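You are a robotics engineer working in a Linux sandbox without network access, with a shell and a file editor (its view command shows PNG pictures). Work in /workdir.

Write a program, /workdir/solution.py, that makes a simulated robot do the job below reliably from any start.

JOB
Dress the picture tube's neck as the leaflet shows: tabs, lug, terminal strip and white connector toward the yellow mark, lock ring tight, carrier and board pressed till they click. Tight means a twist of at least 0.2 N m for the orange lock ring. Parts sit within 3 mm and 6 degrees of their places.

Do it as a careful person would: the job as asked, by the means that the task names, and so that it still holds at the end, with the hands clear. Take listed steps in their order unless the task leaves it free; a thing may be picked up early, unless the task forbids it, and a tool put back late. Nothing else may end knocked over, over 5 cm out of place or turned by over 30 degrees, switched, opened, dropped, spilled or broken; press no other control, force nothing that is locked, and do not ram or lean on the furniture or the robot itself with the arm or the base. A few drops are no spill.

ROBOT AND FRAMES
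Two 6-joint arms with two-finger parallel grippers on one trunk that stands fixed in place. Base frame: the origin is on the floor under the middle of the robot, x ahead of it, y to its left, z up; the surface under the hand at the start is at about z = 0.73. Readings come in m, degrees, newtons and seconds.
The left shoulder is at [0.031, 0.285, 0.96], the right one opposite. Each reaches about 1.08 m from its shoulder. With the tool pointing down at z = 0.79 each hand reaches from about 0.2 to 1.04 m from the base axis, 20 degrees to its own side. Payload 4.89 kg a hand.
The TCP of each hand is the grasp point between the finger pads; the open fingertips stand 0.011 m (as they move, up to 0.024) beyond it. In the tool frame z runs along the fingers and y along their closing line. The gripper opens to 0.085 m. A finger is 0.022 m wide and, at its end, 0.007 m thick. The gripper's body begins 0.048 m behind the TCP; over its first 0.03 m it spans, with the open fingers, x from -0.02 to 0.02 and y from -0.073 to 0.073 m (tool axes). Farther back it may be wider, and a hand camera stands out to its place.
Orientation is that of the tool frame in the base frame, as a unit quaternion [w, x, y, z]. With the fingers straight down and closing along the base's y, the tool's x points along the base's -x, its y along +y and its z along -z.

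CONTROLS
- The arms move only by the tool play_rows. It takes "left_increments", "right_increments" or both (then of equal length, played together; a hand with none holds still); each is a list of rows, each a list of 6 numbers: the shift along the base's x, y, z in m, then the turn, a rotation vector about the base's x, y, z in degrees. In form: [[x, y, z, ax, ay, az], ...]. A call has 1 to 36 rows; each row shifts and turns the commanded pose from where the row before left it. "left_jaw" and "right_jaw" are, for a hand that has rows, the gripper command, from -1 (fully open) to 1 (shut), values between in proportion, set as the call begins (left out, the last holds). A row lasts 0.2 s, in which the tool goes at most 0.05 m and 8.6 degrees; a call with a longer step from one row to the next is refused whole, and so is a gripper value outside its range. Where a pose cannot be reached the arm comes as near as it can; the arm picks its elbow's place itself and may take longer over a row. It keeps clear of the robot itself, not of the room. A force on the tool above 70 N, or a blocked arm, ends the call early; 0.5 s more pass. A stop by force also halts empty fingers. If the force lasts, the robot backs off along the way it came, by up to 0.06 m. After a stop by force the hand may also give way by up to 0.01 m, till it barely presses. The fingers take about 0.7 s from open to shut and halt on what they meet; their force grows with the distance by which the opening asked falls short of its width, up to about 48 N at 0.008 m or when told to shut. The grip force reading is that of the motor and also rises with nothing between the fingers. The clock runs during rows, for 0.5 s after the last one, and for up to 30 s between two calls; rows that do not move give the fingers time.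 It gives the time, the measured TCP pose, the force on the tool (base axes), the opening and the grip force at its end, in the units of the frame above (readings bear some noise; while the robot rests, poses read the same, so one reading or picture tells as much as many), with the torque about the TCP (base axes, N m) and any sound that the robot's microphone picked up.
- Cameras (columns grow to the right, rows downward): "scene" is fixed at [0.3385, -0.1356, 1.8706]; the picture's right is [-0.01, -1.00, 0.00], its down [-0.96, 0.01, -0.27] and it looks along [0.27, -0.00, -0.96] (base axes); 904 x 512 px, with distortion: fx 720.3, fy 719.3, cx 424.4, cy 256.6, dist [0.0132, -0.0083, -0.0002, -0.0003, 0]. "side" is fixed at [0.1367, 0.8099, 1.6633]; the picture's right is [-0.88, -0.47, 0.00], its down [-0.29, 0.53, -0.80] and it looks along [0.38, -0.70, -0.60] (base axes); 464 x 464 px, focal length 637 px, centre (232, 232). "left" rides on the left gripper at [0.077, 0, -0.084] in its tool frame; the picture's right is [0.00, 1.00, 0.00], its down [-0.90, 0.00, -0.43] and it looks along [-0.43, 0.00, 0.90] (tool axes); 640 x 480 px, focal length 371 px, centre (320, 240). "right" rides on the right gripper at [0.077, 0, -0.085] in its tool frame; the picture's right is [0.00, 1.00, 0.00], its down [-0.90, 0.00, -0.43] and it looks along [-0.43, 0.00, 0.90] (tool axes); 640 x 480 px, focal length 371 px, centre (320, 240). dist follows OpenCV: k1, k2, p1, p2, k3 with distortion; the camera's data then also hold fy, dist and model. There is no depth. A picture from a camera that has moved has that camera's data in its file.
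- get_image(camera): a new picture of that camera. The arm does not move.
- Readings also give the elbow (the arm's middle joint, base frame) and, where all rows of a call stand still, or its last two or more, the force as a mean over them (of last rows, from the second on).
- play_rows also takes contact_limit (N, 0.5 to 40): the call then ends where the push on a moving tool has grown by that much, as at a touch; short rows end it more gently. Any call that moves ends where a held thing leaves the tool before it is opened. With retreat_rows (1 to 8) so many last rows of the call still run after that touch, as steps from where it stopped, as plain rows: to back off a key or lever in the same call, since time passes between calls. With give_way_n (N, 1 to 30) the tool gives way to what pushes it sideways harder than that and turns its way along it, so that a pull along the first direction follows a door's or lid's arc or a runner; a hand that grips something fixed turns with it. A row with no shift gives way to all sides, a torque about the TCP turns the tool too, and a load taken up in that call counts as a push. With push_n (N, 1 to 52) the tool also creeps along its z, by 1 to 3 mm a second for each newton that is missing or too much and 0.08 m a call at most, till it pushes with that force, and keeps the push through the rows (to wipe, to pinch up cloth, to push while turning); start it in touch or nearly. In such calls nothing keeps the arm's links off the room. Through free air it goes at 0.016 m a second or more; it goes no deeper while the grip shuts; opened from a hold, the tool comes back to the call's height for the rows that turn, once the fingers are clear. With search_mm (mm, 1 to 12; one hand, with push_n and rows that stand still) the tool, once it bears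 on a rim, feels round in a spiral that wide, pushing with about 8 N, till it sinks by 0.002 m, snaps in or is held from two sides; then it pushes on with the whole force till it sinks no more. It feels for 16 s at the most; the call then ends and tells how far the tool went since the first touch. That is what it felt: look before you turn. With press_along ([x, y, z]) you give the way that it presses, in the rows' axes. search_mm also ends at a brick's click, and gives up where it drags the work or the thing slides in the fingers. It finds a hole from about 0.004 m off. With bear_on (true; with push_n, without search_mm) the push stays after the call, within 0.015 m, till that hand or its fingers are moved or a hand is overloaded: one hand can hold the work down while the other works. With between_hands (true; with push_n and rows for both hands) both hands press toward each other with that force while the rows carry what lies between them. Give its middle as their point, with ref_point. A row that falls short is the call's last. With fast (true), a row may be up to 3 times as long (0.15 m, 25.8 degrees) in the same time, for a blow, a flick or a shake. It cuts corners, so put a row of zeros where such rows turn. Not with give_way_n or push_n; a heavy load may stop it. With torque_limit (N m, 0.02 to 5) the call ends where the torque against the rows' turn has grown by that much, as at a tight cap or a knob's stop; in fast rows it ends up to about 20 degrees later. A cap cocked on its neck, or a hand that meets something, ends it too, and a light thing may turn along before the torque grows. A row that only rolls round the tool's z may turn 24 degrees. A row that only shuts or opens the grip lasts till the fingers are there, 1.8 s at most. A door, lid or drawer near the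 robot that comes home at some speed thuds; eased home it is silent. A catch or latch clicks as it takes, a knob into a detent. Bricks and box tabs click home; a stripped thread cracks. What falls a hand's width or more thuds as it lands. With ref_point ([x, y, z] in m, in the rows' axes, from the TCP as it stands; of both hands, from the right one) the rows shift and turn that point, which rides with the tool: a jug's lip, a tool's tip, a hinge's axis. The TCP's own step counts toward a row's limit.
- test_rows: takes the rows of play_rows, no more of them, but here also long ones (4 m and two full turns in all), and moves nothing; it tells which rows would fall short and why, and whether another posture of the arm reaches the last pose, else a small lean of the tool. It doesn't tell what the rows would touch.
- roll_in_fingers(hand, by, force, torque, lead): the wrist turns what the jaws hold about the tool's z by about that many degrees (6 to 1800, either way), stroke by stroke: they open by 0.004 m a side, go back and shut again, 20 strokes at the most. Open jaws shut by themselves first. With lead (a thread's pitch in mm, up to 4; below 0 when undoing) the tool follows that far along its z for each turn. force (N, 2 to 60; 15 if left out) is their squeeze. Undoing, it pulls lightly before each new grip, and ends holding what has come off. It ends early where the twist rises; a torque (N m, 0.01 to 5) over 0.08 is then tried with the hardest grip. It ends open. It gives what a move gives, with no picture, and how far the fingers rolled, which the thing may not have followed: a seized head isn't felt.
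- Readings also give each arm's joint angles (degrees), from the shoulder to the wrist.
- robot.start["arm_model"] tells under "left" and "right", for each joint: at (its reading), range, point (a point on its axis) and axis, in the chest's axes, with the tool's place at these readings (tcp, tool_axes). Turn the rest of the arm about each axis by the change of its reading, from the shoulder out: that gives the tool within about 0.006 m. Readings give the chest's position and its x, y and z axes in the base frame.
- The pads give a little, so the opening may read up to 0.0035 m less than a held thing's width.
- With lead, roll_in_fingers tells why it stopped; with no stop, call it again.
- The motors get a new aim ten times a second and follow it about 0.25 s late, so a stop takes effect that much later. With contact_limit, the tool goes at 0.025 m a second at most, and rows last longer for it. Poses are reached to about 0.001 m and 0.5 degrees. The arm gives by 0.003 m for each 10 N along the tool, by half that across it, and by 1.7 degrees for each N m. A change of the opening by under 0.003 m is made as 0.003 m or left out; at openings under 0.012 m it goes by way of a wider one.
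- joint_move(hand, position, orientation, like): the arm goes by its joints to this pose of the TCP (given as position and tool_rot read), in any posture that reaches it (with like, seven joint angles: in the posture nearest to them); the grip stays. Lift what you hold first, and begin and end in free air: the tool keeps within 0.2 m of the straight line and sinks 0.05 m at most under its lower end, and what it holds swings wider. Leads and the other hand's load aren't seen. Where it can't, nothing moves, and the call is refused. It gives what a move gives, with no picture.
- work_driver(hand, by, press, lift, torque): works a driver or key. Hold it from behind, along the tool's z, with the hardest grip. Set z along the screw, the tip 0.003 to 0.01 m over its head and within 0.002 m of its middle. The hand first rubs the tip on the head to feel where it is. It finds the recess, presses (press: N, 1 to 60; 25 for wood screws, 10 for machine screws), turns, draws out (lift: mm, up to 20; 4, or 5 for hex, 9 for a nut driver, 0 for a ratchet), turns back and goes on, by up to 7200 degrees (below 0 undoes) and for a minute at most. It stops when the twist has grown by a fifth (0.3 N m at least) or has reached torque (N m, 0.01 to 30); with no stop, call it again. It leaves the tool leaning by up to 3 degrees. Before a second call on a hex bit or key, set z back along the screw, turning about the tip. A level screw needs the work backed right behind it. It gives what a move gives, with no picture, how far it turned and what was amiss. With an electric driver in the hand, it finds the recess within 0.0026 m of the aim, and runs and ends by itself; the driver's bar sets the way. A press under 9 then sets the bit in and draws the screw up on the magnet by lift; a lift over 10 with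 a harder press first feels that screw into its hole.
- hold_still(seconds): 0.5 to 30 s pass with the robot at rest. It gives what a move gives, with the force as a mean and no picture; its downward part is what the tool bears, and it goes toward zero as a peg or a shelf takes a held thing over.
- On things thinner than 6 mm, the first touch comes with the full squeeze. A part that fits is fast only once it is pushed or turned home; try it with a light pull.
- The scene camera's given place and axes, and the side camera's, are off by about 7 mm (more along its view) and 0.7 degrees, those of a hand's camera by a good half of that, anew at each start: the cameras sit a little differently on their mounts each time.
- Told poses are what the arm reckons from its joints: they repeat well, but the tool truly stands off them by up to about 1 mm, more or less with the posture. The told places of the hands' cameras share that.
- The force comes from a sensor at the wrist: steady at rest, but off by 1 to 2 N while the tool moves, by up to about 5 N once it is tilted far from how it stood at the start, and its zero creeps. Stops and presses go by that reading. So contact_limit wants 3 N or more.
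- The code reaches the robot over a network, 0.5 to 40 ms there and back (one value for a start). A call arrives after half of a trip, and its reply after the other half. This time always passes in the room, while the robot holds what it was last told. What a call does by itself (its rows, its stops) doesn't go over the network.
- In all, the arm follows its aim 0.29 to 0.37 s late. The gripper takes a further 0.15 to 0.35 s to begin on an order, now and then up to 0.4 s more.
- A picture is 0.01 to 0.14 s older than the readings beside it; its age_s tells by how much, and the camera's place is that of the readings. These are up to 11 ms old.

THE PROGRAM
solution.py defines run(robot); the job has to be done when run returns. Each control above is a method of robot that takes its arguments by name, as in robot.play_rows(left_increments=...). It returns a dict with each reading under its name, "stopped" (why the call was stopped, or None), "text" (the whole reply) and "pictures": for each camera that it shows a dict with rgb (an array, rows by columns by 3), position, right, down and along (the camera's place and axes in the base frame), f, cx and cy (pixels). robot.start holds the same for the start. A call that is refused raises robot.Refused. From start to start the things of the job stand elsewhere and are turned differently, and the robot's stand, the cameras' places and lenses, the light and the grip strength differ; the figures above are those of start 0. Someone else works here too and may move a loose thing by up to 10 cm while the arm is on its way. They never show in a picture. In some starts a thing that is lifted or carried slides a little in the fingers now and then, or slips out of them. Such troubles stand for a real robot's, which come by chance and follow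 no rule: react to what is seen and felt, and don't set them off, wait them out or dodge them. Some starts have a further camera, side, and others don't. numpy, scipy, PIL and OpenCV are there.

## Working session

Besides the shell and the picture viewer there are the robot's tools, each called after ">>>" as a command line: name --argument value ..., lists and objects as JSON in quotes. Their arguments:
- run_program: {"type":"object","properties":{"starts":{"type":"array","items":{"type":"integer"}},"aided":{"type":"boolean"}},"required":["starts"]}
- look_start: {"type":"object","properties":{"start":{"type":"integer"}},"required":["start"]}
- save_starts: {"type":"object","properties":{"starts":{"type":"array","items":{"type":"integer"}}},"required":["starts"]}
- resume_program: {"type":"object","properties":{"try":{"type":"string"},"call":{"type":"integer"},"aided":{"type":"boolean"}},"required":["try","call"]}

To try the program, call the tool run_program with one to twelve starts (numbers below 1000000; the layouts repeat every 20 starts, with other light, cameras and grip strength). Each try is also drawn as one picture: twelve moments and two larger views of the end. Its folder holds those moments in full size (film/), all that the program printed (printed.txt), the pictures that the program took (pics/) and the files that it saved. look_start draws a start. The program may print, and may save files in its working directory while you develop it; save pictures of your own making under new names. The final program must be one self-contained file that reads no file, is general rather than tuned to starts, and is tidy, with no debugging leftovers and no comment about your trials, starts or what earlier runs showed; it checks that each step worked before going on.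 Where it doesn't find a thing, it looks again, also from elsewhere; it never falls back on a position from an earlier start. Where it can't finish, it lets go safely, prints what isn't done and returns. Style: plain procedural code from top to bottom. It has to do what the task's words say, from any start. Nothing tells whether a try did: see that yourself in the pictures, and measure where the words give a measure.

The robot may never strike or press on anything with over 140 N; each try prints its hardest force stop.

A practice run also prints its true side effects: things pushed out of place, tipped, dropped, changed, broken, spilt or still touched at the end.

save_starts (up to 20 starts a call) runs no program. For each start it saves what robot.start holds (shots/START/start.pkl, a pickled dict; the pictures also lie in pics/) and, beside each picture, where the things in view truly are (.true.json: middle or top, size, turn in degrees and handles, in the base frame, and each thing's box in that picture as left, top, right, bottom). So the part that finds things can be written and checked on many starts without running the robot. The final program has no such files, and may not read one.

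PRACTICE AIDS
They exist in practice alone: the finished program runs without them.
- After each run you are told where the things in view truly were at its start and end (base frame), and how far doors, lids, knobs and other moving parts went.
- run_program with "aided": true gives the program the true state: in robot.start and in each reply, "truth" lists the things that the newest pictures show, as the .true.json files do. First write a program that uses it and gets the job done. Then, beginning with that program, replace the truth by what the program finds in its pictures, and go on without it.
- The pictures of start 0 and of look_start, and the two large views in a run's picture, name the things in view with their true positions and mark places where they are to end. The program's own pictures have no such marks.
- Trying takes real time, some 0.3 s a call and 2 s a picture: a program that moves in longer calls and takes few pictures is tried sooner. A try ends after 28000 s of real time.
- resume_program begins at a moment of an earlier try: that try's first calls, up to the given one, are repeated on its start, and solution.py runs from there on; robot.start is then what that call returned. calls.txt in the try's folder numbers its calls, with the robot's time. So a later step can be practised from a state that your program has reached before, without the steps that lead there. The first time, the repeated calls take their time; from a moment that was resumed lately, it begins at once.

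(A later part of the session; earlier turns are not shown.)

>>> run_program --starts '[40,41,42,44,45,46,48,49]' --aided true

```text
start 40: the program ran to its end; ended at 846 s after 597 calls; force stops 0; side effects: none; picture: runs/051_start40/film.png
truly, at the start (base frame, m): black degaussing coil middle [0.83, -0.429, 0.741], turned -110.0 degrees; copper deflection yoke middle [0.76, 0.005, 0.752], turned -20.0 degrees; steel clamp band middle [0.596, 0.03, 0.756], turned -130.0 degrees; red magnet ring middle [0.677, -0.322, 0.754], turned -40.0 degrees; white spacer ring middle [0.599, 0.103, 0.754], turned -90.0 degrees; green magnet ring middle [0.675, 0.024, 0.754], turned -65.0 degrees; white spacer ring middle [0.681, -0.393, 0.754], turned -90.0 degrees; blue magnet ring middle [0.594, -0.313, 0.754], turned -125.0 degrees; black ring carrier middle [0.681, 0.103, 0.771], turned 90.0 degrees; orange lock ring middle [0.599, -0.393, 0.757], turned 90.0 degrees; green neck board middle [0.565, 0.158, 0.74], turned -90.0 degrees
truly, at the end (base frame, m): black degaussing coil middle [0.681, -0.143, 0.777], turned -89.0 degrees; copper deflection yoke middle [0.68, -0.144, 0.833], turned -90.0 degrees; steel clamp band middle [0.677, -0.144, 0.849], turned -91.0 degrees; red magnet ring middle [0.673, -0.144, 0.862], turned -89.0 degrees; white spacer ring middle [0.68, -0.145, 0.877], turned -84.0 degrees; green magnet ring middle [0.674, -0.144, 0.872], turned -88.0 degrees; white spacer ring middle [0.68, -0.144, 0.867], turned -89.0 degrees; blue magnet ring middle [0.674, -0.144, 0.882], turned -89.0 degrees; black ring carrier middle [0.68, -0.145, 0.875], turned 88.0 degrees; orange lock ring middle [0.68, -0.145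, 0.889], turned 68.0 degrees; green neck board middle [0.68, -0.145, 0.922], turned -90.0 degrees; folded teal t-shirt middle [0.533, 0.383, 0.759], turned -89.0 degrees; folded teal t-shirt middle [0.541, 0.386, 0.739], turned -91.0 degrees
                                                                                                                                                                                                                                                                                                                                                                                                                                                                                                                                                                                                                                                                                                                                                                                                                                                                                                                                                                                                                                                                                                                                                                                                                                                                                                                                                                                                                                                                                                                                                                                                                                                                                                                                                                                                                                                                                                                                                                                                                                                                                                                                                                                                                                             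                                                                                                                                                                                                                                                                                                                                                     .

start 41: the program ran to its end; ended at 837 s after 589 calls; force stops 0; side effects: none; picture: runs/051_start41/film.png
truly, at the start (base frame, m): black degaussing coil middle [0.735, -0.45, 0.747], turned -90.0 degrees; copper deflection yoke middle [0.71, -0.045, 0.752], turned -20.0 degrees; steel clamp band middle [0.546, -0.021, 0.756], turned -130.0 degrees; red magnet ring middle [0.627, -0.372, 0.754], turned -40.0 degrees; white spacer ring middle [0.549, 0.053, 0.754], turned -90.0 degrees; green magnet ring middle [0.625, -0.026, 0.754], turned -65.0 degrees; white spacer ring middle [0.631, -0.443, 0.754], turned -90.0 degrees; blue magnet ring middle [0.544, -0.363, 0.754], turned -125.0 degrees; black ring carrier middle [0.631, 0.053, 0.771], turned 90.0 degrees; orange lock ring middle [0.549, -0.443, 0.757], turned 90.0 degrees; green neck board middle [0.553, 0.117, 0.74], turned 82.0 degrees
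truly, at the end (base frame, m): black degaussing coil middle [0.63, -0.195, 0.777], turned -89.0 degrees; copper deflection yoke middle [0.63, -0.195, 0.833], turned -90.0 degrees; steel clamp band middle [0.626, -0.194, 0.849], turned -93.0 degrees; red magnet ring middle [0.624, -0.195, 0.862], turned -89.0 degrees; white spacer ring middle [0.63, -0.195, 0.877], turned -82.0 degrees; green magnet ring middle [0.624, -0.195, 0.872], turned -90.0 degrees; white spacer ring middle [0.63, -0.195, 0.867], turned -95.0 degrees; blue magnet ring middle [0.623, -0.195, 0.882], turned -90.0 degrees; black ring carrier middle [0.63, -0.195, 0.875], turned 83.0 degrees; orange lock ring middle [0.63, -0.195, 0.889], turned 65.0 degrees; green neck board middle [0.63, -0.195, 0.922], turned -90.0 degrees; folded teal t-shirt middle [0.484, 0.333, 0.759], turned -89.0 degrees; folded teal t-shirt middle [0.491, 0.336, 0.739], turned -91.0 degrees
                                                                                                                                                                                                                                                                                                                                                                                                                                                                                                                                                                                                                                                                                                                                                                                                                                                                                                                                                                                                                                                                                                                                                                                                                                                                                                                                                                                                                                                                                                      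                                                                                                                                                                                                                                                                                                                                                                                                                                                                                                                                                                                                                                                                                                                                                                                                                                                                                                                                                                                                                                                                                            .

start 42: the program ran to its end; ended at 823 s after 570 calls; force stops 0; side effects: none; picture: runs/051_start42/film.png
truly, at the start (base frame, m): black degaussing coil middle [0.845, -0.478, 0.741], turned -60.0 degrees; copper deflection yoke middle [0.76, 0.005, 0.752], turned -20.0 degrees; steel clamp band middle [0.596, 0.029, 0.756], turned -130.0 degrees; red magnet ring middle [0.677, -0.322, 0.754], turned -40.0 degrees; white spacer ring middle [0.599, 0.103, 0.754], turned -90.0 degrees; green magnet ring middle [0.674, 0.024, 0.754], turned -69.0 degrees; white spacer ring middle [0.681, -0.393, 0.754], turned -90.0 degrees; blue magnet ring middle [0.594, -0.313, 0.754], turned -125.0 degrees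; black ring carrier middle [0.681, 0.103, 0.771], turned 90.0 degrees; orange lock ring middle [0.599, -0.393, 0.757], turned 90.0 degrees; green neck board middle [0.648, 0.169, 0.74], turned 86.0 degrees; folded teal t-shirt middle [0.534, 0.383, 0.759], turned -89.0 degrees; folded teal t-shirt middle [0.541, 0.386, 0.739], turned -91.0 degrees
truly, at the end (base frame, m): black degaussing coil middle [0.682, -0.144, 0.777], turned 89.0 degrees; copper deflection yoke middle [0.68, -0.145, 0.833], turned -92.0 degrees; steel clamp band middle [0.676, -0.145, 0.849], turned -91.0 degrees; red magnet ring middle [0.673, -0.145, 0.862], turned -90.0 degrees; white spacer ring middle [0.68, -0.145, 0.877], turned -91.0 degrees; green magnet ring middle [0.674, -0.145, 0.872], turned -90.0 degrees; white spacer ring middle [0.68, -0.146, 0.867], turned -93.0 degrees; blue magnet ring middle [0.674, -0.145, 0.882], turned -90.0 degrees; black ring carrier middle [0.68, -0.145, 0.875], turned 82.0 degrees; orange lock ring middle [0.68, -0.145, 0.889], turned 74.0 degrees; green neck board middle [0.68, -0.145, 0.922], turned -90.0 degrees; folded teal t-shirt middle [0.534, 0.383, 0.759], turned -89.0 degrees; folded teal t-shirt middle [0.541, 0.386, 0.739], turned -91.0 degrees
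                                                                                                                                                                                                                                                                                                                                                                                                                                                                                                                                                                                                                                                                                                                                                                                                                                                                                                                                                                                                                                                                                                                                                                                                                                                                                                                                                                                                                                                                                                                                                                                                                                                                                                                                                                                                                                                                                                                                                                                                                                                                                                                                                                                                                                                                                                                                                                                                                                                                                                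                                                                                                  .

start 44: the program ran to its end; ended at 802 s after 572 calls; force stops 0; side effects: none; picture: runs/051_start44/film.png
truly, at the start (base frame, m): black degaussing coil middle [0.797, -0.478, 0.741], turned -72.0 degrees; copper deflection yoke middle [0.71, 0.005, 0.752], turned -20.0 degrees; steel clamp band middle [0.546, 0.029, 0.756], turned -130.0 degrees; red magnet ring middle [0.627, -0.322, 0.754], turned -40.0 degrees; white spacer ring middle [0.549, 0.103, 0.754], turned -90.0 degrees; green magnet ring middle [0.625, 0.024, 0.754], turned -65.0 degrees; white spacer ring middle [0.631, -0.393, 0.754], turned -90.0 degrees; blue magnet ring middle [0.544, -0.313, 0.754], turned -125.0 degrees; black ring carrier middle [0.631, 0.103, 0.771], turned 90.0 degrees; orange lock ring middle [0.549, -0.393, 0.757], turned 90.0 degrees; green neck board middle [0.737, 0.166, 0.74], turned 33.0 degrees; folded teal t-shirt middle [0.484, 0.383, 0.759], turned -89.0 degrees
truly, at the end (base frame, m): black degaussing coil middle [0.63, -0.145, 0.777], turned -92.0 degrees; copper deflection yoke middle [0.63, -0.145, 0.833], turned -89.0 degrees; steel clamp band middle [0.626, -0.146, 0.849], turned -90.0 degrees; red magnet ring middle [0.624, -0.145, 0.862], turned -91.0 degrees; white spacer ring middle [0.63, -0.145, 0.867], turned -84.0 degrees; green magnet ring middle [0.624, -0.145, 0.872], turned -92.0 degrees; white spacer ring middle [0.63, -0.145, 0.877], turned -71.0 degrees; blue magnet ring middle [0.623, -0.145, 0.882], turned -92.0 degrees; black ring carrier middle [0.63, -0.145, 0.875], turned 90.0 degrees; orange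 lock ring middle [0.63, -0.145, 0.889], turned 73.0 degrees; green neck board middle [0.63, -0.145, 0.922], turned -90.0 degrees; folded teal t-shirt middle [0.484, 0.383, 0.759], turned -89.0 degrees; folded teal t-shirt middle [0.491, 0.386, 0.739], turned -91.0 degrees
                                                                                                                                                                                                                                                                                                                                                                                                                                                                                                                                                                                                                                                                                                                                                                                                                                                                                                                                                                                                                                                                                                                                                                                                                                                                                                                                                                                                                                                                                                                                                                                                                                                                                                                                                                                                                                                                                                                                                                                                                                                                                                                                                                                                              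                                                                                                                                                                                                                                                                                                                                                                                    .

start 45: the program ran to its end; ended at 842 s after 604 calls; force stops 0; side effects: none; picture: runs/051_start45/film.png
truly, at the start (base frame, m): black degaussing coil middle [0.859, -0.445, 0.741], turned 11.0 degrees; copper deflection yoke middle [0.76, 0.005, 0.752], turned -20.0 degrees; steel clamp band middle [0.596, 0.029, 0.756], turned -130.0 degrees; red magnet ring middle [0.677, -0.322, 0.754], turned -40.0 degrees; white spacer ring middle [0.599, 0.103, 0.754], turned -90.0 degrees; green magnet ring middle [0.675, 0.024, 0.754], turned -65.0 degrees; white spacer ring middle [0.681, -0.393, 0.754], turned -90.0 degrees; blue magnet ring middle [0.594, -0.313, 0.754], turned -125.0 degrees; black ring carrier middle [0.681, 0.103, 0.771], turned 90.0 degrees; orange lock ring middle [0.599, -0.393, 0.757], turned 90.0 degrees; green neck board middle [0.765, 0.1, 0.74], turned -70.0 degrees
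truly, at the end (base frame, m): black degaussing coil middle [0.68, -0.146, 0.777], turned 91.0 degrees; copper deflection yoke middle [0.68, -0.145, 0.833], turned -90.0 degrees; steel clamp band middle [0.676, -0.145, 0.849], turned -90.0 degrees; red magnet ring middle [0.673, -0.145, 0.862], turned -91.0 degrees; white spacer ring middle [0.68, -0.145, 0.877], turned -89.0 degrees; green magnet ring middle [0.674, -0.145, 0.872], turned -91.0 degrees; white spacer ring middle [0.68, -0.145, 0.867], turned -91.0 degrees; blue magnet ring middle [0.674, -0.145, 0.882], turned -91.0 degrees; black ring carrier middle [0.68, -0.145, 0.875], turned 83.0 degrees; orange lock ring middle [0.68, -0.145, 0.889], turned 65.0 degrees; green neck board middle [0.68, -0.145, 0.922], turned -90.0 degrees; folded teal t-shirt middle [0.534, 0.383, 0.759], turned -89.0 degrees; folded teal t-shirt middle [0.541, 0.386, 0.739], turned -91.0 degrees
                                                                                                                                                                                                                                                                                                                                                                                                                                                                                                                                                                                                                                                                                                                                                                                                                                                                                                                                                                                                                                                                                                                                                                                                                                                                                                                                                                                                                                                                                                       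                                                                                                                                                                                                                                                                                                                                                                                                                                                                                                                                                                                                                                                                                                                                                                                                                                                                                                                                                                                                                                                                                           .

start 46: the program ran to its end; ended at 829 s after 576 calls; force stops 0; side effects: none; picture: runs/051_start46/film.png
truly, at the start (base frame, m): black degaussing coil middle [0.839, -0.399, 0.741], turned -91.0 degrees; copper deflection yoke middle [0.76, 0.005, 0.752], turned -20.0 degrees; steel clamp band middle [0.596, 0.03, 0.756], turned -130.0 degrees; red magnet ring middle [0.677, -0.322, 0.754], turned -40.0 degrees; white spacer ring middle [0.599, 0.103, 0.754], turned -90.0 degrees; green magnet ring middle [0.675, 0.024, 0.754], turned -65.0 degrees; white spacer ring middle [0.681, -0.393, 0.754], turned -90.0 degrees; blue magnet ring middle [0.594, -0.313, 0.754], turned -125.0 degrees; black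 ring carrier middle [0.681, 0.103, 0.771], turned 90.0 degrees; orange lock ring middle [0.599, -0.393, 0.757], turned 90.0 degrees; green neck board middle [0.737, 0.164, 0.74], turned -91.0 degrees
truly, at the end (base frame, m): black degaussing coil middle [0.68, -0.144, 0.777], turned -90.0 degrees; copper deflection yoke middle [0.68, -0.145, 0.833], turned -91.0 degrees; steel clamp band middle [0.676, -0.145, 0.849], turned -90.0 degrees; red magnet ring middle [0.674, -0.145, 0.862], turned -89.0 degrees; white spacer ring middle [0.68, -0.145, 0.877], turned -89.0 degrees; green magnet ring middle [0.673, -0.144, 0.872], turned -89.0 degrees; white spacer ring middle [0.68, -0.144, 0.867], turned -86.0 degrees; blue magnet ring middle [0.674, -0.145, 0.882], turned -89.0 degrees; black ring carrier middle [0.68, -0.145, 0.875], turned 98.0 degrees; orange lock ring middle [0.68, -0.145, 0.889], turned 70.0 degrees; green neck board middle [0.68, -0.145, 0.922], turned -90.0 degrees; folded teal t-shirt middle [0.533, 0.383, 0.759], turned -89.0 degrees; folded teal t-shirt middle [0.541, 0.386, 0.739], turned -91.0 degrees
                                                                                                                                                                                                                                                                                                                                                                                                                                                                                                                                                                                                                                                                                                                                                                                                                                                                                                                                                                                                                                                                                                                                                                                                                                                                                             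                                                                                                                                                                                                                                                                                                                                                                                                                                                                                                                                                                                                                                                                                                                                                                                                                                                                                                                                                                                                                                                                                                                                                                                                                                                                                                     .

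start 48: the program ran to its end; ended at 159 s after 63 calls; force stops 0; side effects: none; picture: runs/051_start48/film.png
truly, at the start (base frame, m): black degaussing coil middle [0.807, -0.448, 0.741], turned 7.0 degrees; copper deflection yoke middle [0.505, -0.213, 0.752], turned -7.0 degrees; steel clamp band middle [0.546, -0.021, 0.756], turned -130.0 degrees; red magnet ring middle [0.627, -0.373, 0.754], turned -41.0 degrees; white spacer ring middle [0.549, 0.053, 0.754], turned -90.0 degrees; green magnet ring middle [0.625, -0.026, 0.754], turned -65.0 degrees; white spacer ring middle [0.631, -0.443, 0.754], turned -90.0 degrees; blue magnet ring middle [0.544, -0.363, 0.754], turned -125.0 degrees; black ring carrier middle [0.631, 0.053, 0.771], turned 90.0 degrees; orange lock ring middle [0.549, -0.443, 0.757], turned 90.0 degrees; green neck board middle [0.727, 0.111, 0.74], turned -37.0 degrees; folded teal t-shirt middle [0.484, 0.333, 0.759], turned -89.0 degrees
truly, at the end (base frame, m): black degaussing coil middle [0.807, -0.448, 0.741], turned 7.0 degrees; copper deflection yoke middle [0.505, -0.213, 0.752], turned -7.0 degrees; steel clamp band middle [0.546, -0.021, 0.756], turned -130.0 degrees; red magnet ring middle [0.627, -0.373, 0.754], turned -41.0 degrees; white spacer ring middle [0.549, 0.053, 0.754], turned -90.0 degrees; green magnet ring middle [0.625, -0.026, 0.754], turned -65.0 degrees; white spacer ring middle [0.631, -0.443, 0.754], turned -90.0 degrees; blue magnet ring middle [0.544, -0.363, 0.754], turned -125.0 degrees; black ring carrier middle [0.631, 0.053, 0.771], turned 90.0 degrees; orange lock ring middle [0.549, -0.443, 0.757], turned 90.0 degrees; green neck board middle [0.727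, 0.111, 0.74], turned -37.0 degrees; folded teal t-shirt middle [0.484, 0.333, 0.759], turned -89.0 degrees; folded teal t-shirt middle [0.491, 0.336, 0.739], turned -91.0 degrees
                                                                                                                                                                                                                                                                                                                                                                                                                                                                                                                                                                                                                                                                                                                                                                                                                                                                                                                                                                                                                                                                                                                                                                                                                                                                                                                                                                                                                                                                                                                                                                                                                                                                                                                                                                                                                                                                                                                                                                                                                                                                                                                                                                                                                                                                                                           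                                                                                                                                                                                                                                                                                       .

start 49: the program ran to its end; ended at 801 s after 595 calls; force stops 0; side effects: none; picture: runs/051_start49/film.png
truly, at the start (base frame, m): black degaussing coil middle [0.854, -0.431, 0.742], turned -153.0 degrees; copper deflection yoke middle [0.76, 0.005, 0.752], turned -20.0 degrees; steel clamp band middle [0.596, 0.029, 0.756], turned -130.0 degrees; red magnet ring middle [0.677, -0.322, 0.754], turned -40.0 degrees; white spacer ring middle [0.599, 0.103, 0.754], turned -90.0 degrees; green magnet ring middle [0.675, 0.024, 0.754], turned -65.0 degrees; white spacer ring middle [0.681, -0.393, 0.754], turned -90.0 degrees; blue magnet ring middle [0.594, -0.313, 0.754], turned -125.0 degrees; black ring carrier middle [0.681, 0.103, 0.771], turned 90.0 degrees; orange lock ring middle [0.599, -0.393, 0.757], turned 90.0 degrees; green neck board middle [0.565, -0.045, 0.74], turned -69.0 degrees
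truly, at the end (base frame, m): black degaussing coil middle [0.68, -0.147, 0.777], turned 90.0 degrees; copper deflection yoke middle [0.68, -0.145, 0.833], turned -90.0 degrees; steel clamp band middle [0.677, -0.145, 0.849], turned -92.0 degrees; red magnet ring middle [0.673, -0.145, 0.862], turned 91.0 degrees; white spacer ring middle [0.68, -0.145, 0.877], turned -92.0 degrees; green magnet ring middle [0.673, -0.145, 0.872], turned -90.0 degrees; white spacer ring middle [0.68, -0.144, 0.867], turned -98.0 degrees; blue magnet ring middle [0.674, -0.145, 0.882], turned -89.0 degrees; black ring carrier middle [0.68, -0.145, 0.875], turned 80.0 degrees; orange lock ring middle [0.68, -0.145, 0.889], turned 90.0 degrees; green neck board middle [0.68, -0.145, 0.922], turned -90.0 degrees; folded teal t-shirt middle [0.534, 0.383, 0.759], turned -89.0 degrees; folded teal t-shirt middle [0.541, 0.386, 0.739], turned -91.0 degrees
                                                                                                                                                                                                                                                                                                                                                                                                                                                                                                                                                                                                                                                                                                                                                                                                                                                                                                                                                                                                                                                                                                                                                                                                                                                                                                                                                                                                                                                                                                        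                                                                                                                                                                                                                                                                                                                                                                                                                                                                                                                                                                                                                                                                                                                                                                                                                                                                                                                                                                                                                                                                                          .
```

```bash
cd /workdir; python tmp/anom.py 051 | cut -c1-220 | grep -v "turn spacer"; cat runs/051_start48/printed.txt | cut -c1-200; awk '/STEP 4/,/STEP 5/' runs/051_start49/printed.txt | cut -c1-200
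```

```text
== 051_start40
   coil | plan cost 6.08 0.022 [0.048 0.051 0.022]
   {'coilviews': 2, 'Syoke': 4, 'strokes': 4, 'deg': 1064}
== 051_start41
   band | turn band 10.5 seen [-0.   0.2  1. ] belief 0.45 err E[-0.8 -0.1 -0.3] 7.6 tilt 0/0
   band | turn band 0.1 seen [ 2.   1.5 -1. ] belief 0.35 err E[ 0.2 -0.7 -0.3] 3.2 tilt 0/0
   {'coilviews': 2, 'strokes': 4, 'deg': 1063}
== 051_start42
   {'coilviews': 3, 'strokes': 4, 'deg': 1067}
== 051_start44
   coil | inspect coil right E[-1.3  0.6 -1.1] 0.1 tilt 5/5 [0.57, 0.56] [(0.882, 44), (0.883, -12)]
   yoke | inspect yoke right E[-0.9  0.1 -2.2] 0.2 tilt 0/0 [0.56, 0.45] [(0.824, -10), (0.824, 70)]
   spacer | inspect spacer right E[-1.6  0.2 -1.1] -0.0 tilt 0/0 [0.74, 0.7] [(0.805, -55), (0.805, 0)]
   board | inspect board right E[-0.8 -0.3 -2.1] -0.2 tilt 0/0 [0.74, 0.5] [(0.8, 13), (0.799, 123)]
   {'coilviews': 2, 'comb': 1.0, 'strokes': 4, 'deg': 1064}
== 051_start45
   coil | plan cost 5.92 0.022 [-0.022  0.067  0.022]
   {'coilviews': 4, 'Syoke': 1, 'Dyoke': 6, 'strokes': 4, 'deg': 1067}
== 051_start46
   band | down band 6.6 [0.5 0.3 0.1]
   carrier | inspect carrier right E[-0.2 -0.   2. ] 0.0 tilt 0/0 [0.69, 0.58] [(0.84, -51), (0.84, 5)]
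   blue | inspect blue right E[-0.3 -0.4  2.2] -0.0 tilt 0/0 [0.76, 0.79] [(0.808, 20), (0.808, -35)]
   {'coilviews': 2, 'strokes': 4, 'deg': 1070}
== 051_start48
    | loose [('coil', None), ('yoke', 0.35)]
   coil | loose [('coil', None), ('yoke', 0.35)]
   coil | on tube coil 0.19 E[-176.4  254.3   24.8] 82.7 tilt 9/6
   coil | loose [('coil', None), ('yoke', 0.3)]
   coil | Not fitted as the leaflet shows: coil, yoke, band, carrier, red, spacer, green, spacer, blue, lock, board
   {}
== 051_start49
   coil | inspect coil right E[ 0.1  1.6 -0.9] -0.3 tilt 7/7 [0.48, 0.46] [(0.887, 21), (0.888, 131)]
   coil | plan cost 5.1 0.022 [ 0.032 -0.062  0.023]
   red | >> 205 ['heard: thud', 'stopped in row 4 (right hand): the held thing left the tool; the commanded pose is now the measured ']
   red | inspect red right E[11.1  7.2  0.8] -179.5 tilt 0/180 [0.77, 0.7] [(0.785, -6), (0.785, 74)]
   red | plan cost 6.4 0.049 [0.    0.    0.024]
   red | turn red 0.5 seen [-0.4 -0.1 -1. ] belief 0.67 err E[13.7  0.7 -0. ] -179.3 tilt 0/180
   red | turn red 0.5 seen [-0.4 -0.1 -1. ] belief 0.67 err E[13.7  0.7 -0. ] -179.3 tilt 0/180
   red | turn red -1.4 seen [-0.7  0.2 -1. ] belief 0.58 err E[13.4  0.1  0.1] 179.4 tilt 0/180
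   red | turn red 0.5 seen [-0.7  0.2 -1. ] belief 0.57 err E[13.4  0.4  0.1] 179.6 tilt 0/180
   red | turn red 1.1 seen [-0.9 -0.3  1. ] belief 0.7 err E[13.6  0.8 -0.9] -179.9 tilt 0/180
   {'coilviews': 1, 'strokes': 4, 'deg': 1064}
  loose [('coil', None), ('yoke', 0.35)]
tube [ 0.6298 -0.1946  0.7286] [ 0.2  0.3 -0. ] -180.0 leaflet [ 0.746 -0.15 ] [ 0.464 -0.642  0.94   0.154] 0.46 0.46
STEP 0 coil call 30 t 38 cpu 31
  loose [('coil', None), ('yoke', 0.35)]
  on tube coil 0.19 E[-176.4  254.3   24.8] 82.7 tilt 9/6
  loose [('coil', None), ('yoke', 0.3)]
Not fitted as the leaflet shows: coil, yoke, band, carrier, red, spacer, green, spacer, blue, lock, board
real 256 cpu 80
                                                                                                                                                                                                        
STEP 4 red call 182 t 264 cpu 39
  inspect red right E[-0.4  0.8  0.6] -0.2 tilt 0/0 [0.72, 0.74] [(0.805, -5), (0.805, 50)]
  plan cost 0.17 0.057 [ 0.    -0.     0.022]
  take red yaw 50 lean 0 off [ 0.   0.1 -0.4] 
   >> 205 ['heard: thud', 'stopped in row 4 (right hand): the held thing left the tool; the commanded pose is now the measured ']
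  loose []
  inspect red right E[11.1  7.2  0.8] -179.5 tilt 0/180 [0.77, 0.7] [(0.785, -6), (0.785, 74)]
  plan cost 6.4 0.049 [0.    0.    0.024]
  take red yaw 74 lean 0 off [ 0.  -0.1  0.2] 
  turn red 0.5 seen [-0.4 -0.1 -1. ] belief 0.67 err E[13.7  0.7 -0. ] -179.3 tilt 0/180
  turn red 0.5 seen [-0.4 -0.1 -1. ] belief 0.67 err E[13.7  0.7 -0. ] -179.3 tilt 0/180
  turn red -1.4 seen [-0.7  0.2 -1. ] belief 0.58 err E[13.4  0.1  0.1] 179.4 tilt 0/180
  turn red 0.5 seen [-0.7  0.2 -1. ] belief 0.57 err E[13.4  0.4  0.1] 179.6 tilt 0/180
  down red 1.4 [-0.2 -0.1  1.5]
  turn red 1.1 seen [-0.9 -0.3  1. ] belief 0.7 err E[13.6  0.8 -0.9] -179.9 tilt 0/180
STEP 5 spacer call 260 t 352 cpu 48
```

View /workdir/runs/051_start48/film.png

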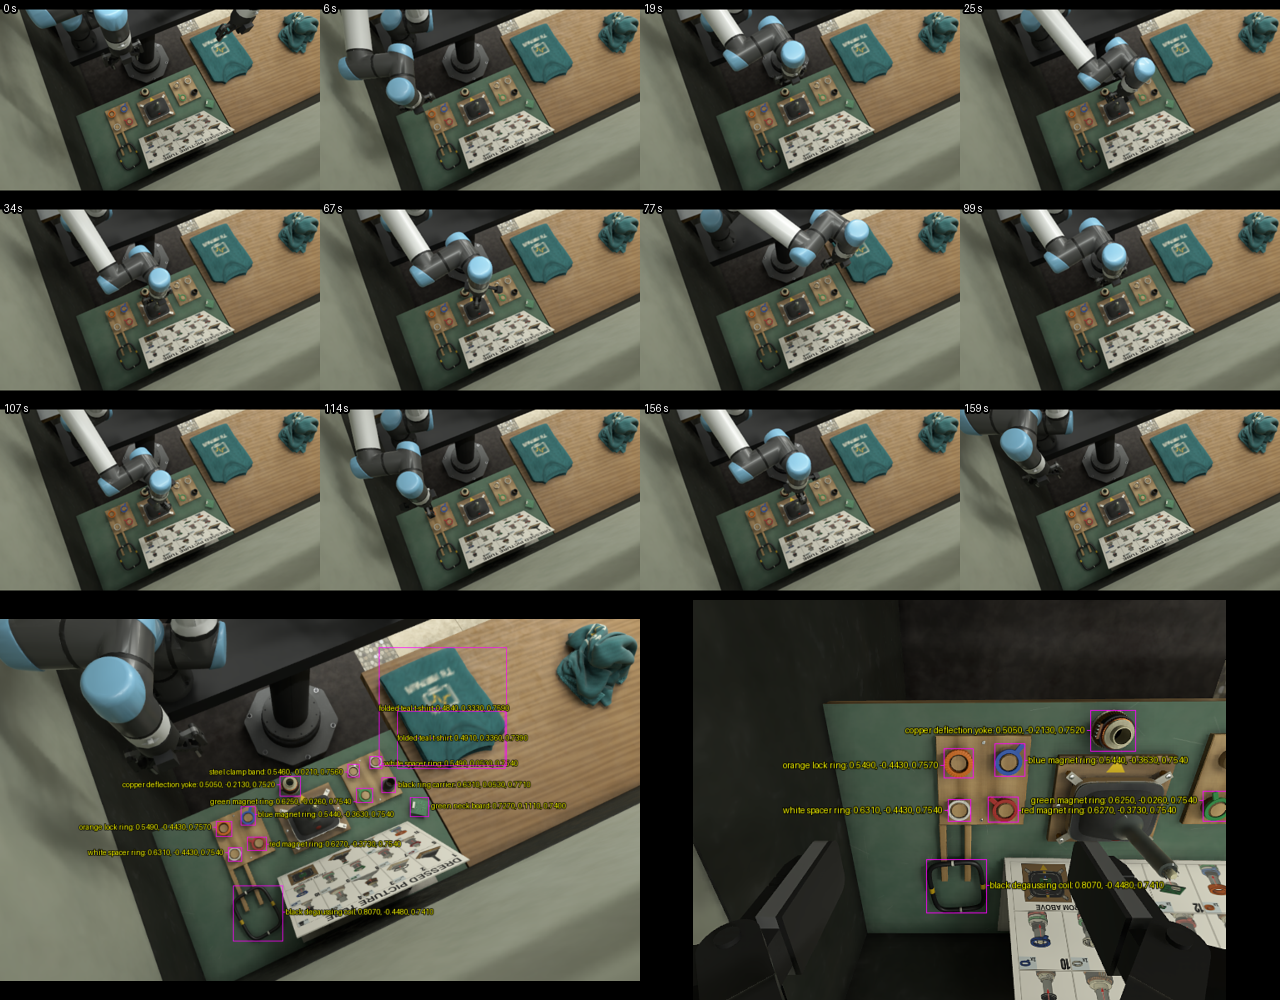

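```bash
cd /workdir; cat src/f_scene.py; head -48 src/b_models.py
```

```text
# ---------------------------------------------------------------- finding things

CELL = 2 * MM
PLAN = np.stack(np.meshgrid(np.arange(0.3, 1.1, CELL), np.arange(-0.8, 0.5, CELL), indexing='ij'), -1)
SLANT = frame(turn=(0, 61, 0))      # of the leaflet's face


def from_above(picture, image, height):
    """An image of the picture's size, laid onto the floor plan at a height."""
    pixels = project(picture, np.dstack([PLAN, np.full(PLAN.shape[:2], height)]))
    return cv2.remap(image.astype(np.float32), pixels.astype(np.float32), None, cv2.INTER_LINEAR)


def off_leaflet(job, picture):
    """A mask of the pixels that show neither the fingers nor the leaflet with its drawings."""
    face = apply(job['leaflet'] @ SLANT, np.c_[outline(SHAPES['leaflet'][0], 0.004, 0.01)[0], np.zeros(96)])
    face = face[apply(np.linalg.inv(picture['camera']), face)[:, 2] > 0.02]
    mask = picture['free'].astype(np.float32)
    if len(face):
        cv2.fillConvexPoly(mask, cv2.convexHull(project(picture, face).astype(np.int32)), 0)
    return mask


def showing(pictures, point):
    result = []
    for picture in pictures:
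        across, down = project(picture, point)
        height, width = picture['free'].shape
        if 15 < across < width - 15 and 15 < down < height - 15 and picture['free'][int(down), int(across)]:
            result.append(picture)
    return result


def find_tube(pictures):
    """The tube's frame on the table, from the yellow mark and the stand that it lies on; None if unseen."""
    shape, fits = SHAPES['stand'], [(None, 0.45, None)]
    for picture in pictures:
        yellow = from_above(picture, likeness(picture, 'yellow'), TABLE + 0.012) > 0.4
        count, labels = cv2.connectedComponents(yellow.astype(np.uint8))
        blobs = [PLAN[labels == label] for label in range(1, count)]
        marks = [blob.mean(0) for blob in blobs if 180 < len(blob) * (CELL / MM) ** 2 < 600]
        for mark, yaw in product(marks, range(-180, 180, 5)):
            pose = upright((*mark, TABLE), yaw) @ frame((-0.067, 0, 0))
            fits.append((pose, match(shape, pose, STILL[None], sight(shape, pose, [picture]), 6 * MM)[0], picture))
    pose, _, picture = best(fits)
    return None if pose is None else refine(shape, pose, [picture], [2 * MM, 2 * MM, 0, 0, 0, 2])[0]


def find_bench(pictures):
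    """The lowest and the highest corner (x, y) of the green bench top; None if unseen."""
    mat = np.max([from_above(picture, likeness(picture, 'mat'), TABLE) for picture in pictures], 0)
    mat = cv2.morphologyEx((cv2.blur(mat, (3, 3)) > 0.5).astype(np.uint8), cv2.MORPH_OPEN, np.ones((5, 5)))
    if mat.sum() * CELL ** 2 < 0.02:
        return None
    _, labels, stats, _ = cv2.connectedComponentsWithStats(mat)
    large = 1 + np.flatnonzero(stats[1:, cv2.CC_STAT_AREA] > 0.1 * stats[1:, cv2.CC_STAT_AREA].max())
    return np.percentile(PLAN[np.isin(labels, large)], [0.3, 99.7], axis=0)


def on_bench(job, places, margin=0.0):
    return np.all((places > job['bench'][0] + margin) & (places < job['bench'][1] - margin), -1)


def find_leaflet(job, pictures):
    """The frame at the middle of the leaflet's lower edge, x toward its reader."""
    shape = SHAPES['leaflet']
    pose = upright((*job['bench'].mean(0), TABLE), yaw_of(job['tube']))
    for step, count, turn in ((0.016, 16, 8), (0.006, 4, 3), (0.002, 4, 1)):
        offsets = step * np.arange(-count, count + 1)
        changes = np.array([(x, y, 0, 0, 0, 0) for x in offsets for y in offsets])
        trials = [pose @ upright((0, 0, 0), turn * k) for k in range(-2, 3)]
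        scores = np.array([match(shape, trial @ SLANT, changes, sight(shape, trial @ SLANT, pictures), step)
                           for trial in trials])
        which, where = np.unravel_index(scores.argmax(), scores.shape)
        pose = shifted(trials[which], changes[where, :3])
    return pose


def find_woodwork(job, pictures):
    """Points on the tops of the peg boards and of the somewhat higher rails."""
    masks = [off_leaflet(job, picture) for picture in pictures]
    votes = sum(from_above(picture, (likeness(picture, 'wood') - 0.35) * mask, TABLE + 0.01)
                for picture, mask in zip(pictures, masks))
    wood = (votes > 0) & on_bench(job, PLAN)
    wood = cv2.morphologyEx(wood.astype(np.uint8), cv2.MORPH_OPEN, np.ones((3, 3)))
    broad = cv2.dilate(cv2.erode(wood, np.ones((11, 11))), np.ones((17, 17)))
    return np.c_[PLAN[wood > 0], TABLE + np.where(broad[wood > 0], 0.008, 0.012)]


def hints(job, name, picture):
    """Places where a picture shows a patch with the colour and outline of a part's main solid."""
    solid = SHAPES[name][0]
    level = TABLE + np.mean(RESTS[name]) + solid['high']
    patch = from_above(picture, likeness(picture, solid['colour']) * off_leaflet(job, picture), level)
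    span = np.arange(-1, 1.001, 1 / round(np.linalg.norm(solid['half']) / CELL + 4))
    cells = np.stack(np.meshgrid(span, span, [0], indexing='ij'), -1)[:, :, 0] * CELL * (len(span) // 2)
    yaws = np.arange(0, 180, 12 if solid['keyed'] else 180)
    responses = []
    for yaw in yaws:
        body = inside(solid, apply(upright((0, 0, 0), -yaw), cells)).astype(np.float32)
        around = cv2.dilate(body, np.ones((9, 9))) - cv2.dilate(body, np.ones((3, 3)))
        responses.append(cv2.filter2D(patch, -1, body / body.sum() - around / around.sum()))
    response = np.max(responses, 0) * on_bench(job, PLAN, -0.08)
    peaks = np.argwhere((response == cv2.dilate(response, np.ones((21, 21)))) & (response > 0.12))
    for row, column in sorted(peaks, key=lambda peak: -response[tuple(peak)])[:4]:
        pixel = project(picture, np.r_[PLAN[row, column], level])
        yaw = yaws[np.argmax([each[row, column] for each in responses])]
        tops = [on_level(picture, pixel, TABLE + rest + solid['high']) for rest in RESTS[name]]
        yield response[row, column], [upright(top - solid['high'] * UP, yaw) for top in tops]


def body_of(shape):
    """A shape without its tab, lug, strip or connector."""
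    return [solid for solid in shape if solid is shape[0] or not solid['keyed']]


def fit_part(name, pose, pictures, depth):
    """Fits a part whose turn is unknown. Returns its pose and score."""
    shape, body = SHAPES[name], body_of(SHAPES[name])
    spread = np.array([2.5 * MM, 2.5 * MM, depth, LEANS[name], LEANS[name], 4])
    if name == 'overturned yoke':       # it may have keeled over to any side
        pose = best(refine(body, pose @ frame(turn=(*lean, 0)), pictures, spread * [2, 2, 0, 1, 1, 0], reach=6 * MM)
                    for lean in product((-36, 0, 36), repeat=2))[0]
    pose = refine(body, pose, pictures, spread, reach=3.5 * MM)[0]
    if not LEANS[name]:
        pose = best_turn(shape, pose, pictures, range(0, 360, 90 if name == 'board' else 12))
    pose = refine(shape, pose, pictures, [0.3 * MM, 0.3 * MM, depth / 5, 0, 0, 1.5], reach=0.5 * MM)[0]
    return pose, belief(shape, pose, pictures) * (pose[2, 3] > TABLE + min(RESTS[name]) - 0.008)


def find_parts(job, name, pictures):
    """The poses and scores of what looks like a loose part of that name, best first."""
    wanted = max(1, sum(part['name'] == name for part in job['parts'][job['done']:]))
    found, candidates = [], [hint for picture in pictures for hint in hints(job, name, picture)]
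    for _, poses in sorted(candidates, key=lambda hint: -hint[0]):
        if len(found) > 5 or sum(score > 1.4 * FOUND for _, score in distinct(found)) >= wanted:
            break
        if any(np.linalg.norm((pose - other)[:2, 3]) < 0.012 for pose in poses for other, _ in found):
            continue
        results = []
        for pose in poses:
            views = showing(pictures, apply(pose, SHAPES[name][0]['high'] * UP))
            views = sorted(views, key=lambda view: np.linalg.norm(view['camera'][:3, 3] - pose[:3, 3]))[:3]
            if views:
                results.append(fit_part(name, pose, views, 1.5 * MM if len(views) > 1 else 0))
        found += distinct(results)[:1]
    return distinct(found)


def distinct(found):
    """The best of the fits at each place, best first."""
    found = sorted(found, key=lambda result: -result[1])
    return [(pose, score) for index, (pose, score) in enumerate(found)
            if all(np.linalg.norm((pose - other)[:2, 3]) > 0.025 for other, _ in found[:index])]


# ---------------------------------------------------------------- what the things look like

# Ranges of hue (degrees), saturation and brightness, after white balance.
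COLOURS = {
    'red': ((-6, 8), (0.5, 1), (0.12, 1)),
    'orange': ((20, 28), (0.68, 1), (0.15, 1)),
    'copper': ((15, 28), (0.48, 1), (0.3, 1)),
    'wood': ((29, 39), (0.3, 0.55), (0.2, 1)),
    'yellow': ((44, 53), (0.6, 1), (0.3, 1)),
    'cream': ((46, 62), (0.11, 0.28), (0.3, 1)),
    'green': ((126, 147), (0.4, 1), (0.14, 1)),
    'lacquer': ((126, 152), (0.18, 1), (0.14, 1)),
    'mat': ((128, 160), (0.16, 0.32), (0.18, 1)),
    'blue': ((214, 230), (0.45, 1), (0.12, 1)),
    'white': ((-180, 180), (0, 0.07), (0.42, 1)),
    'steel': ((-180, 180), (0, 0.14), (0.33, 1)),
    'black': ((-180, 180), (0, 1), (0, 0.16)),
    'charcoal': ((-180, 180), (0, 1), (0, 0.23)),
    'glass': ((-180, 180), (0, 0.12), (0, 0.3)),
}


def block(colour, half_x, half_y, low, high, x=0.0, y=0.0, corner=0.3, wall=np.inf):
    """An upright prism over a rounded rectangle, hollow if it has a wall. Sizes are given in mm."""
    return dict(colour=colour, half=MM * np.array([half_x, half_y]), middle=MM * np.array([x, y]),
                low=MM * low, high=MM * high, corner=MM * corner, wall=MM * wall,
                keyed=not (half_x == half_y == corner and x == y == 0))


def ring(colour, radius, wall, low, high):
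    return block(colour, radius, radius, low, high, corner=radius, wall=wall)


def magnet(colour):
    return [ring(colour, 20.4, 6.1, 0.7, 4.3), block(colour, 7, 3.8, 1, 4, x=26.8)]


SHAPES = {
    'leaflet': [block('white', 151.5, 210, -1, 0, x=-151.5)],
    'stand': [block('wood', 78.4, 91.4, 0, 12, x=7), block('glass', 52.8, 68.6, 24, 40, corner=26),
              ring('glass', 11.25, np.inf, 40, 180)],
    'neck': [ring('glass', 11.25, np.inf, 100, 180), ring('cream', 5.1, np.inf, 183.2, 189.8),
             ring('cream', 3.7, np.inf, 189.8, 192)],
    'coil': [block('black', 54, 68.4, 4.5, 5.5, corner=32.6, wall=9.8),
             block('yellow', 4.9, 6, 6, 7, x=49.2), block('yellow', 4.9, 6, 6, 7, x=-49.2)],
    'yoke': [ring('cream', 21, 8, 31.5, 34.2), ring('cream', 13.25, 1.8, 27, 44.3), ring('cream', 29, 3, 0.5, 3.3),
             ring('black', 25, 3, 13, 23.5), ring('copper', 22.6, 3, 23.5, 31.5),
```

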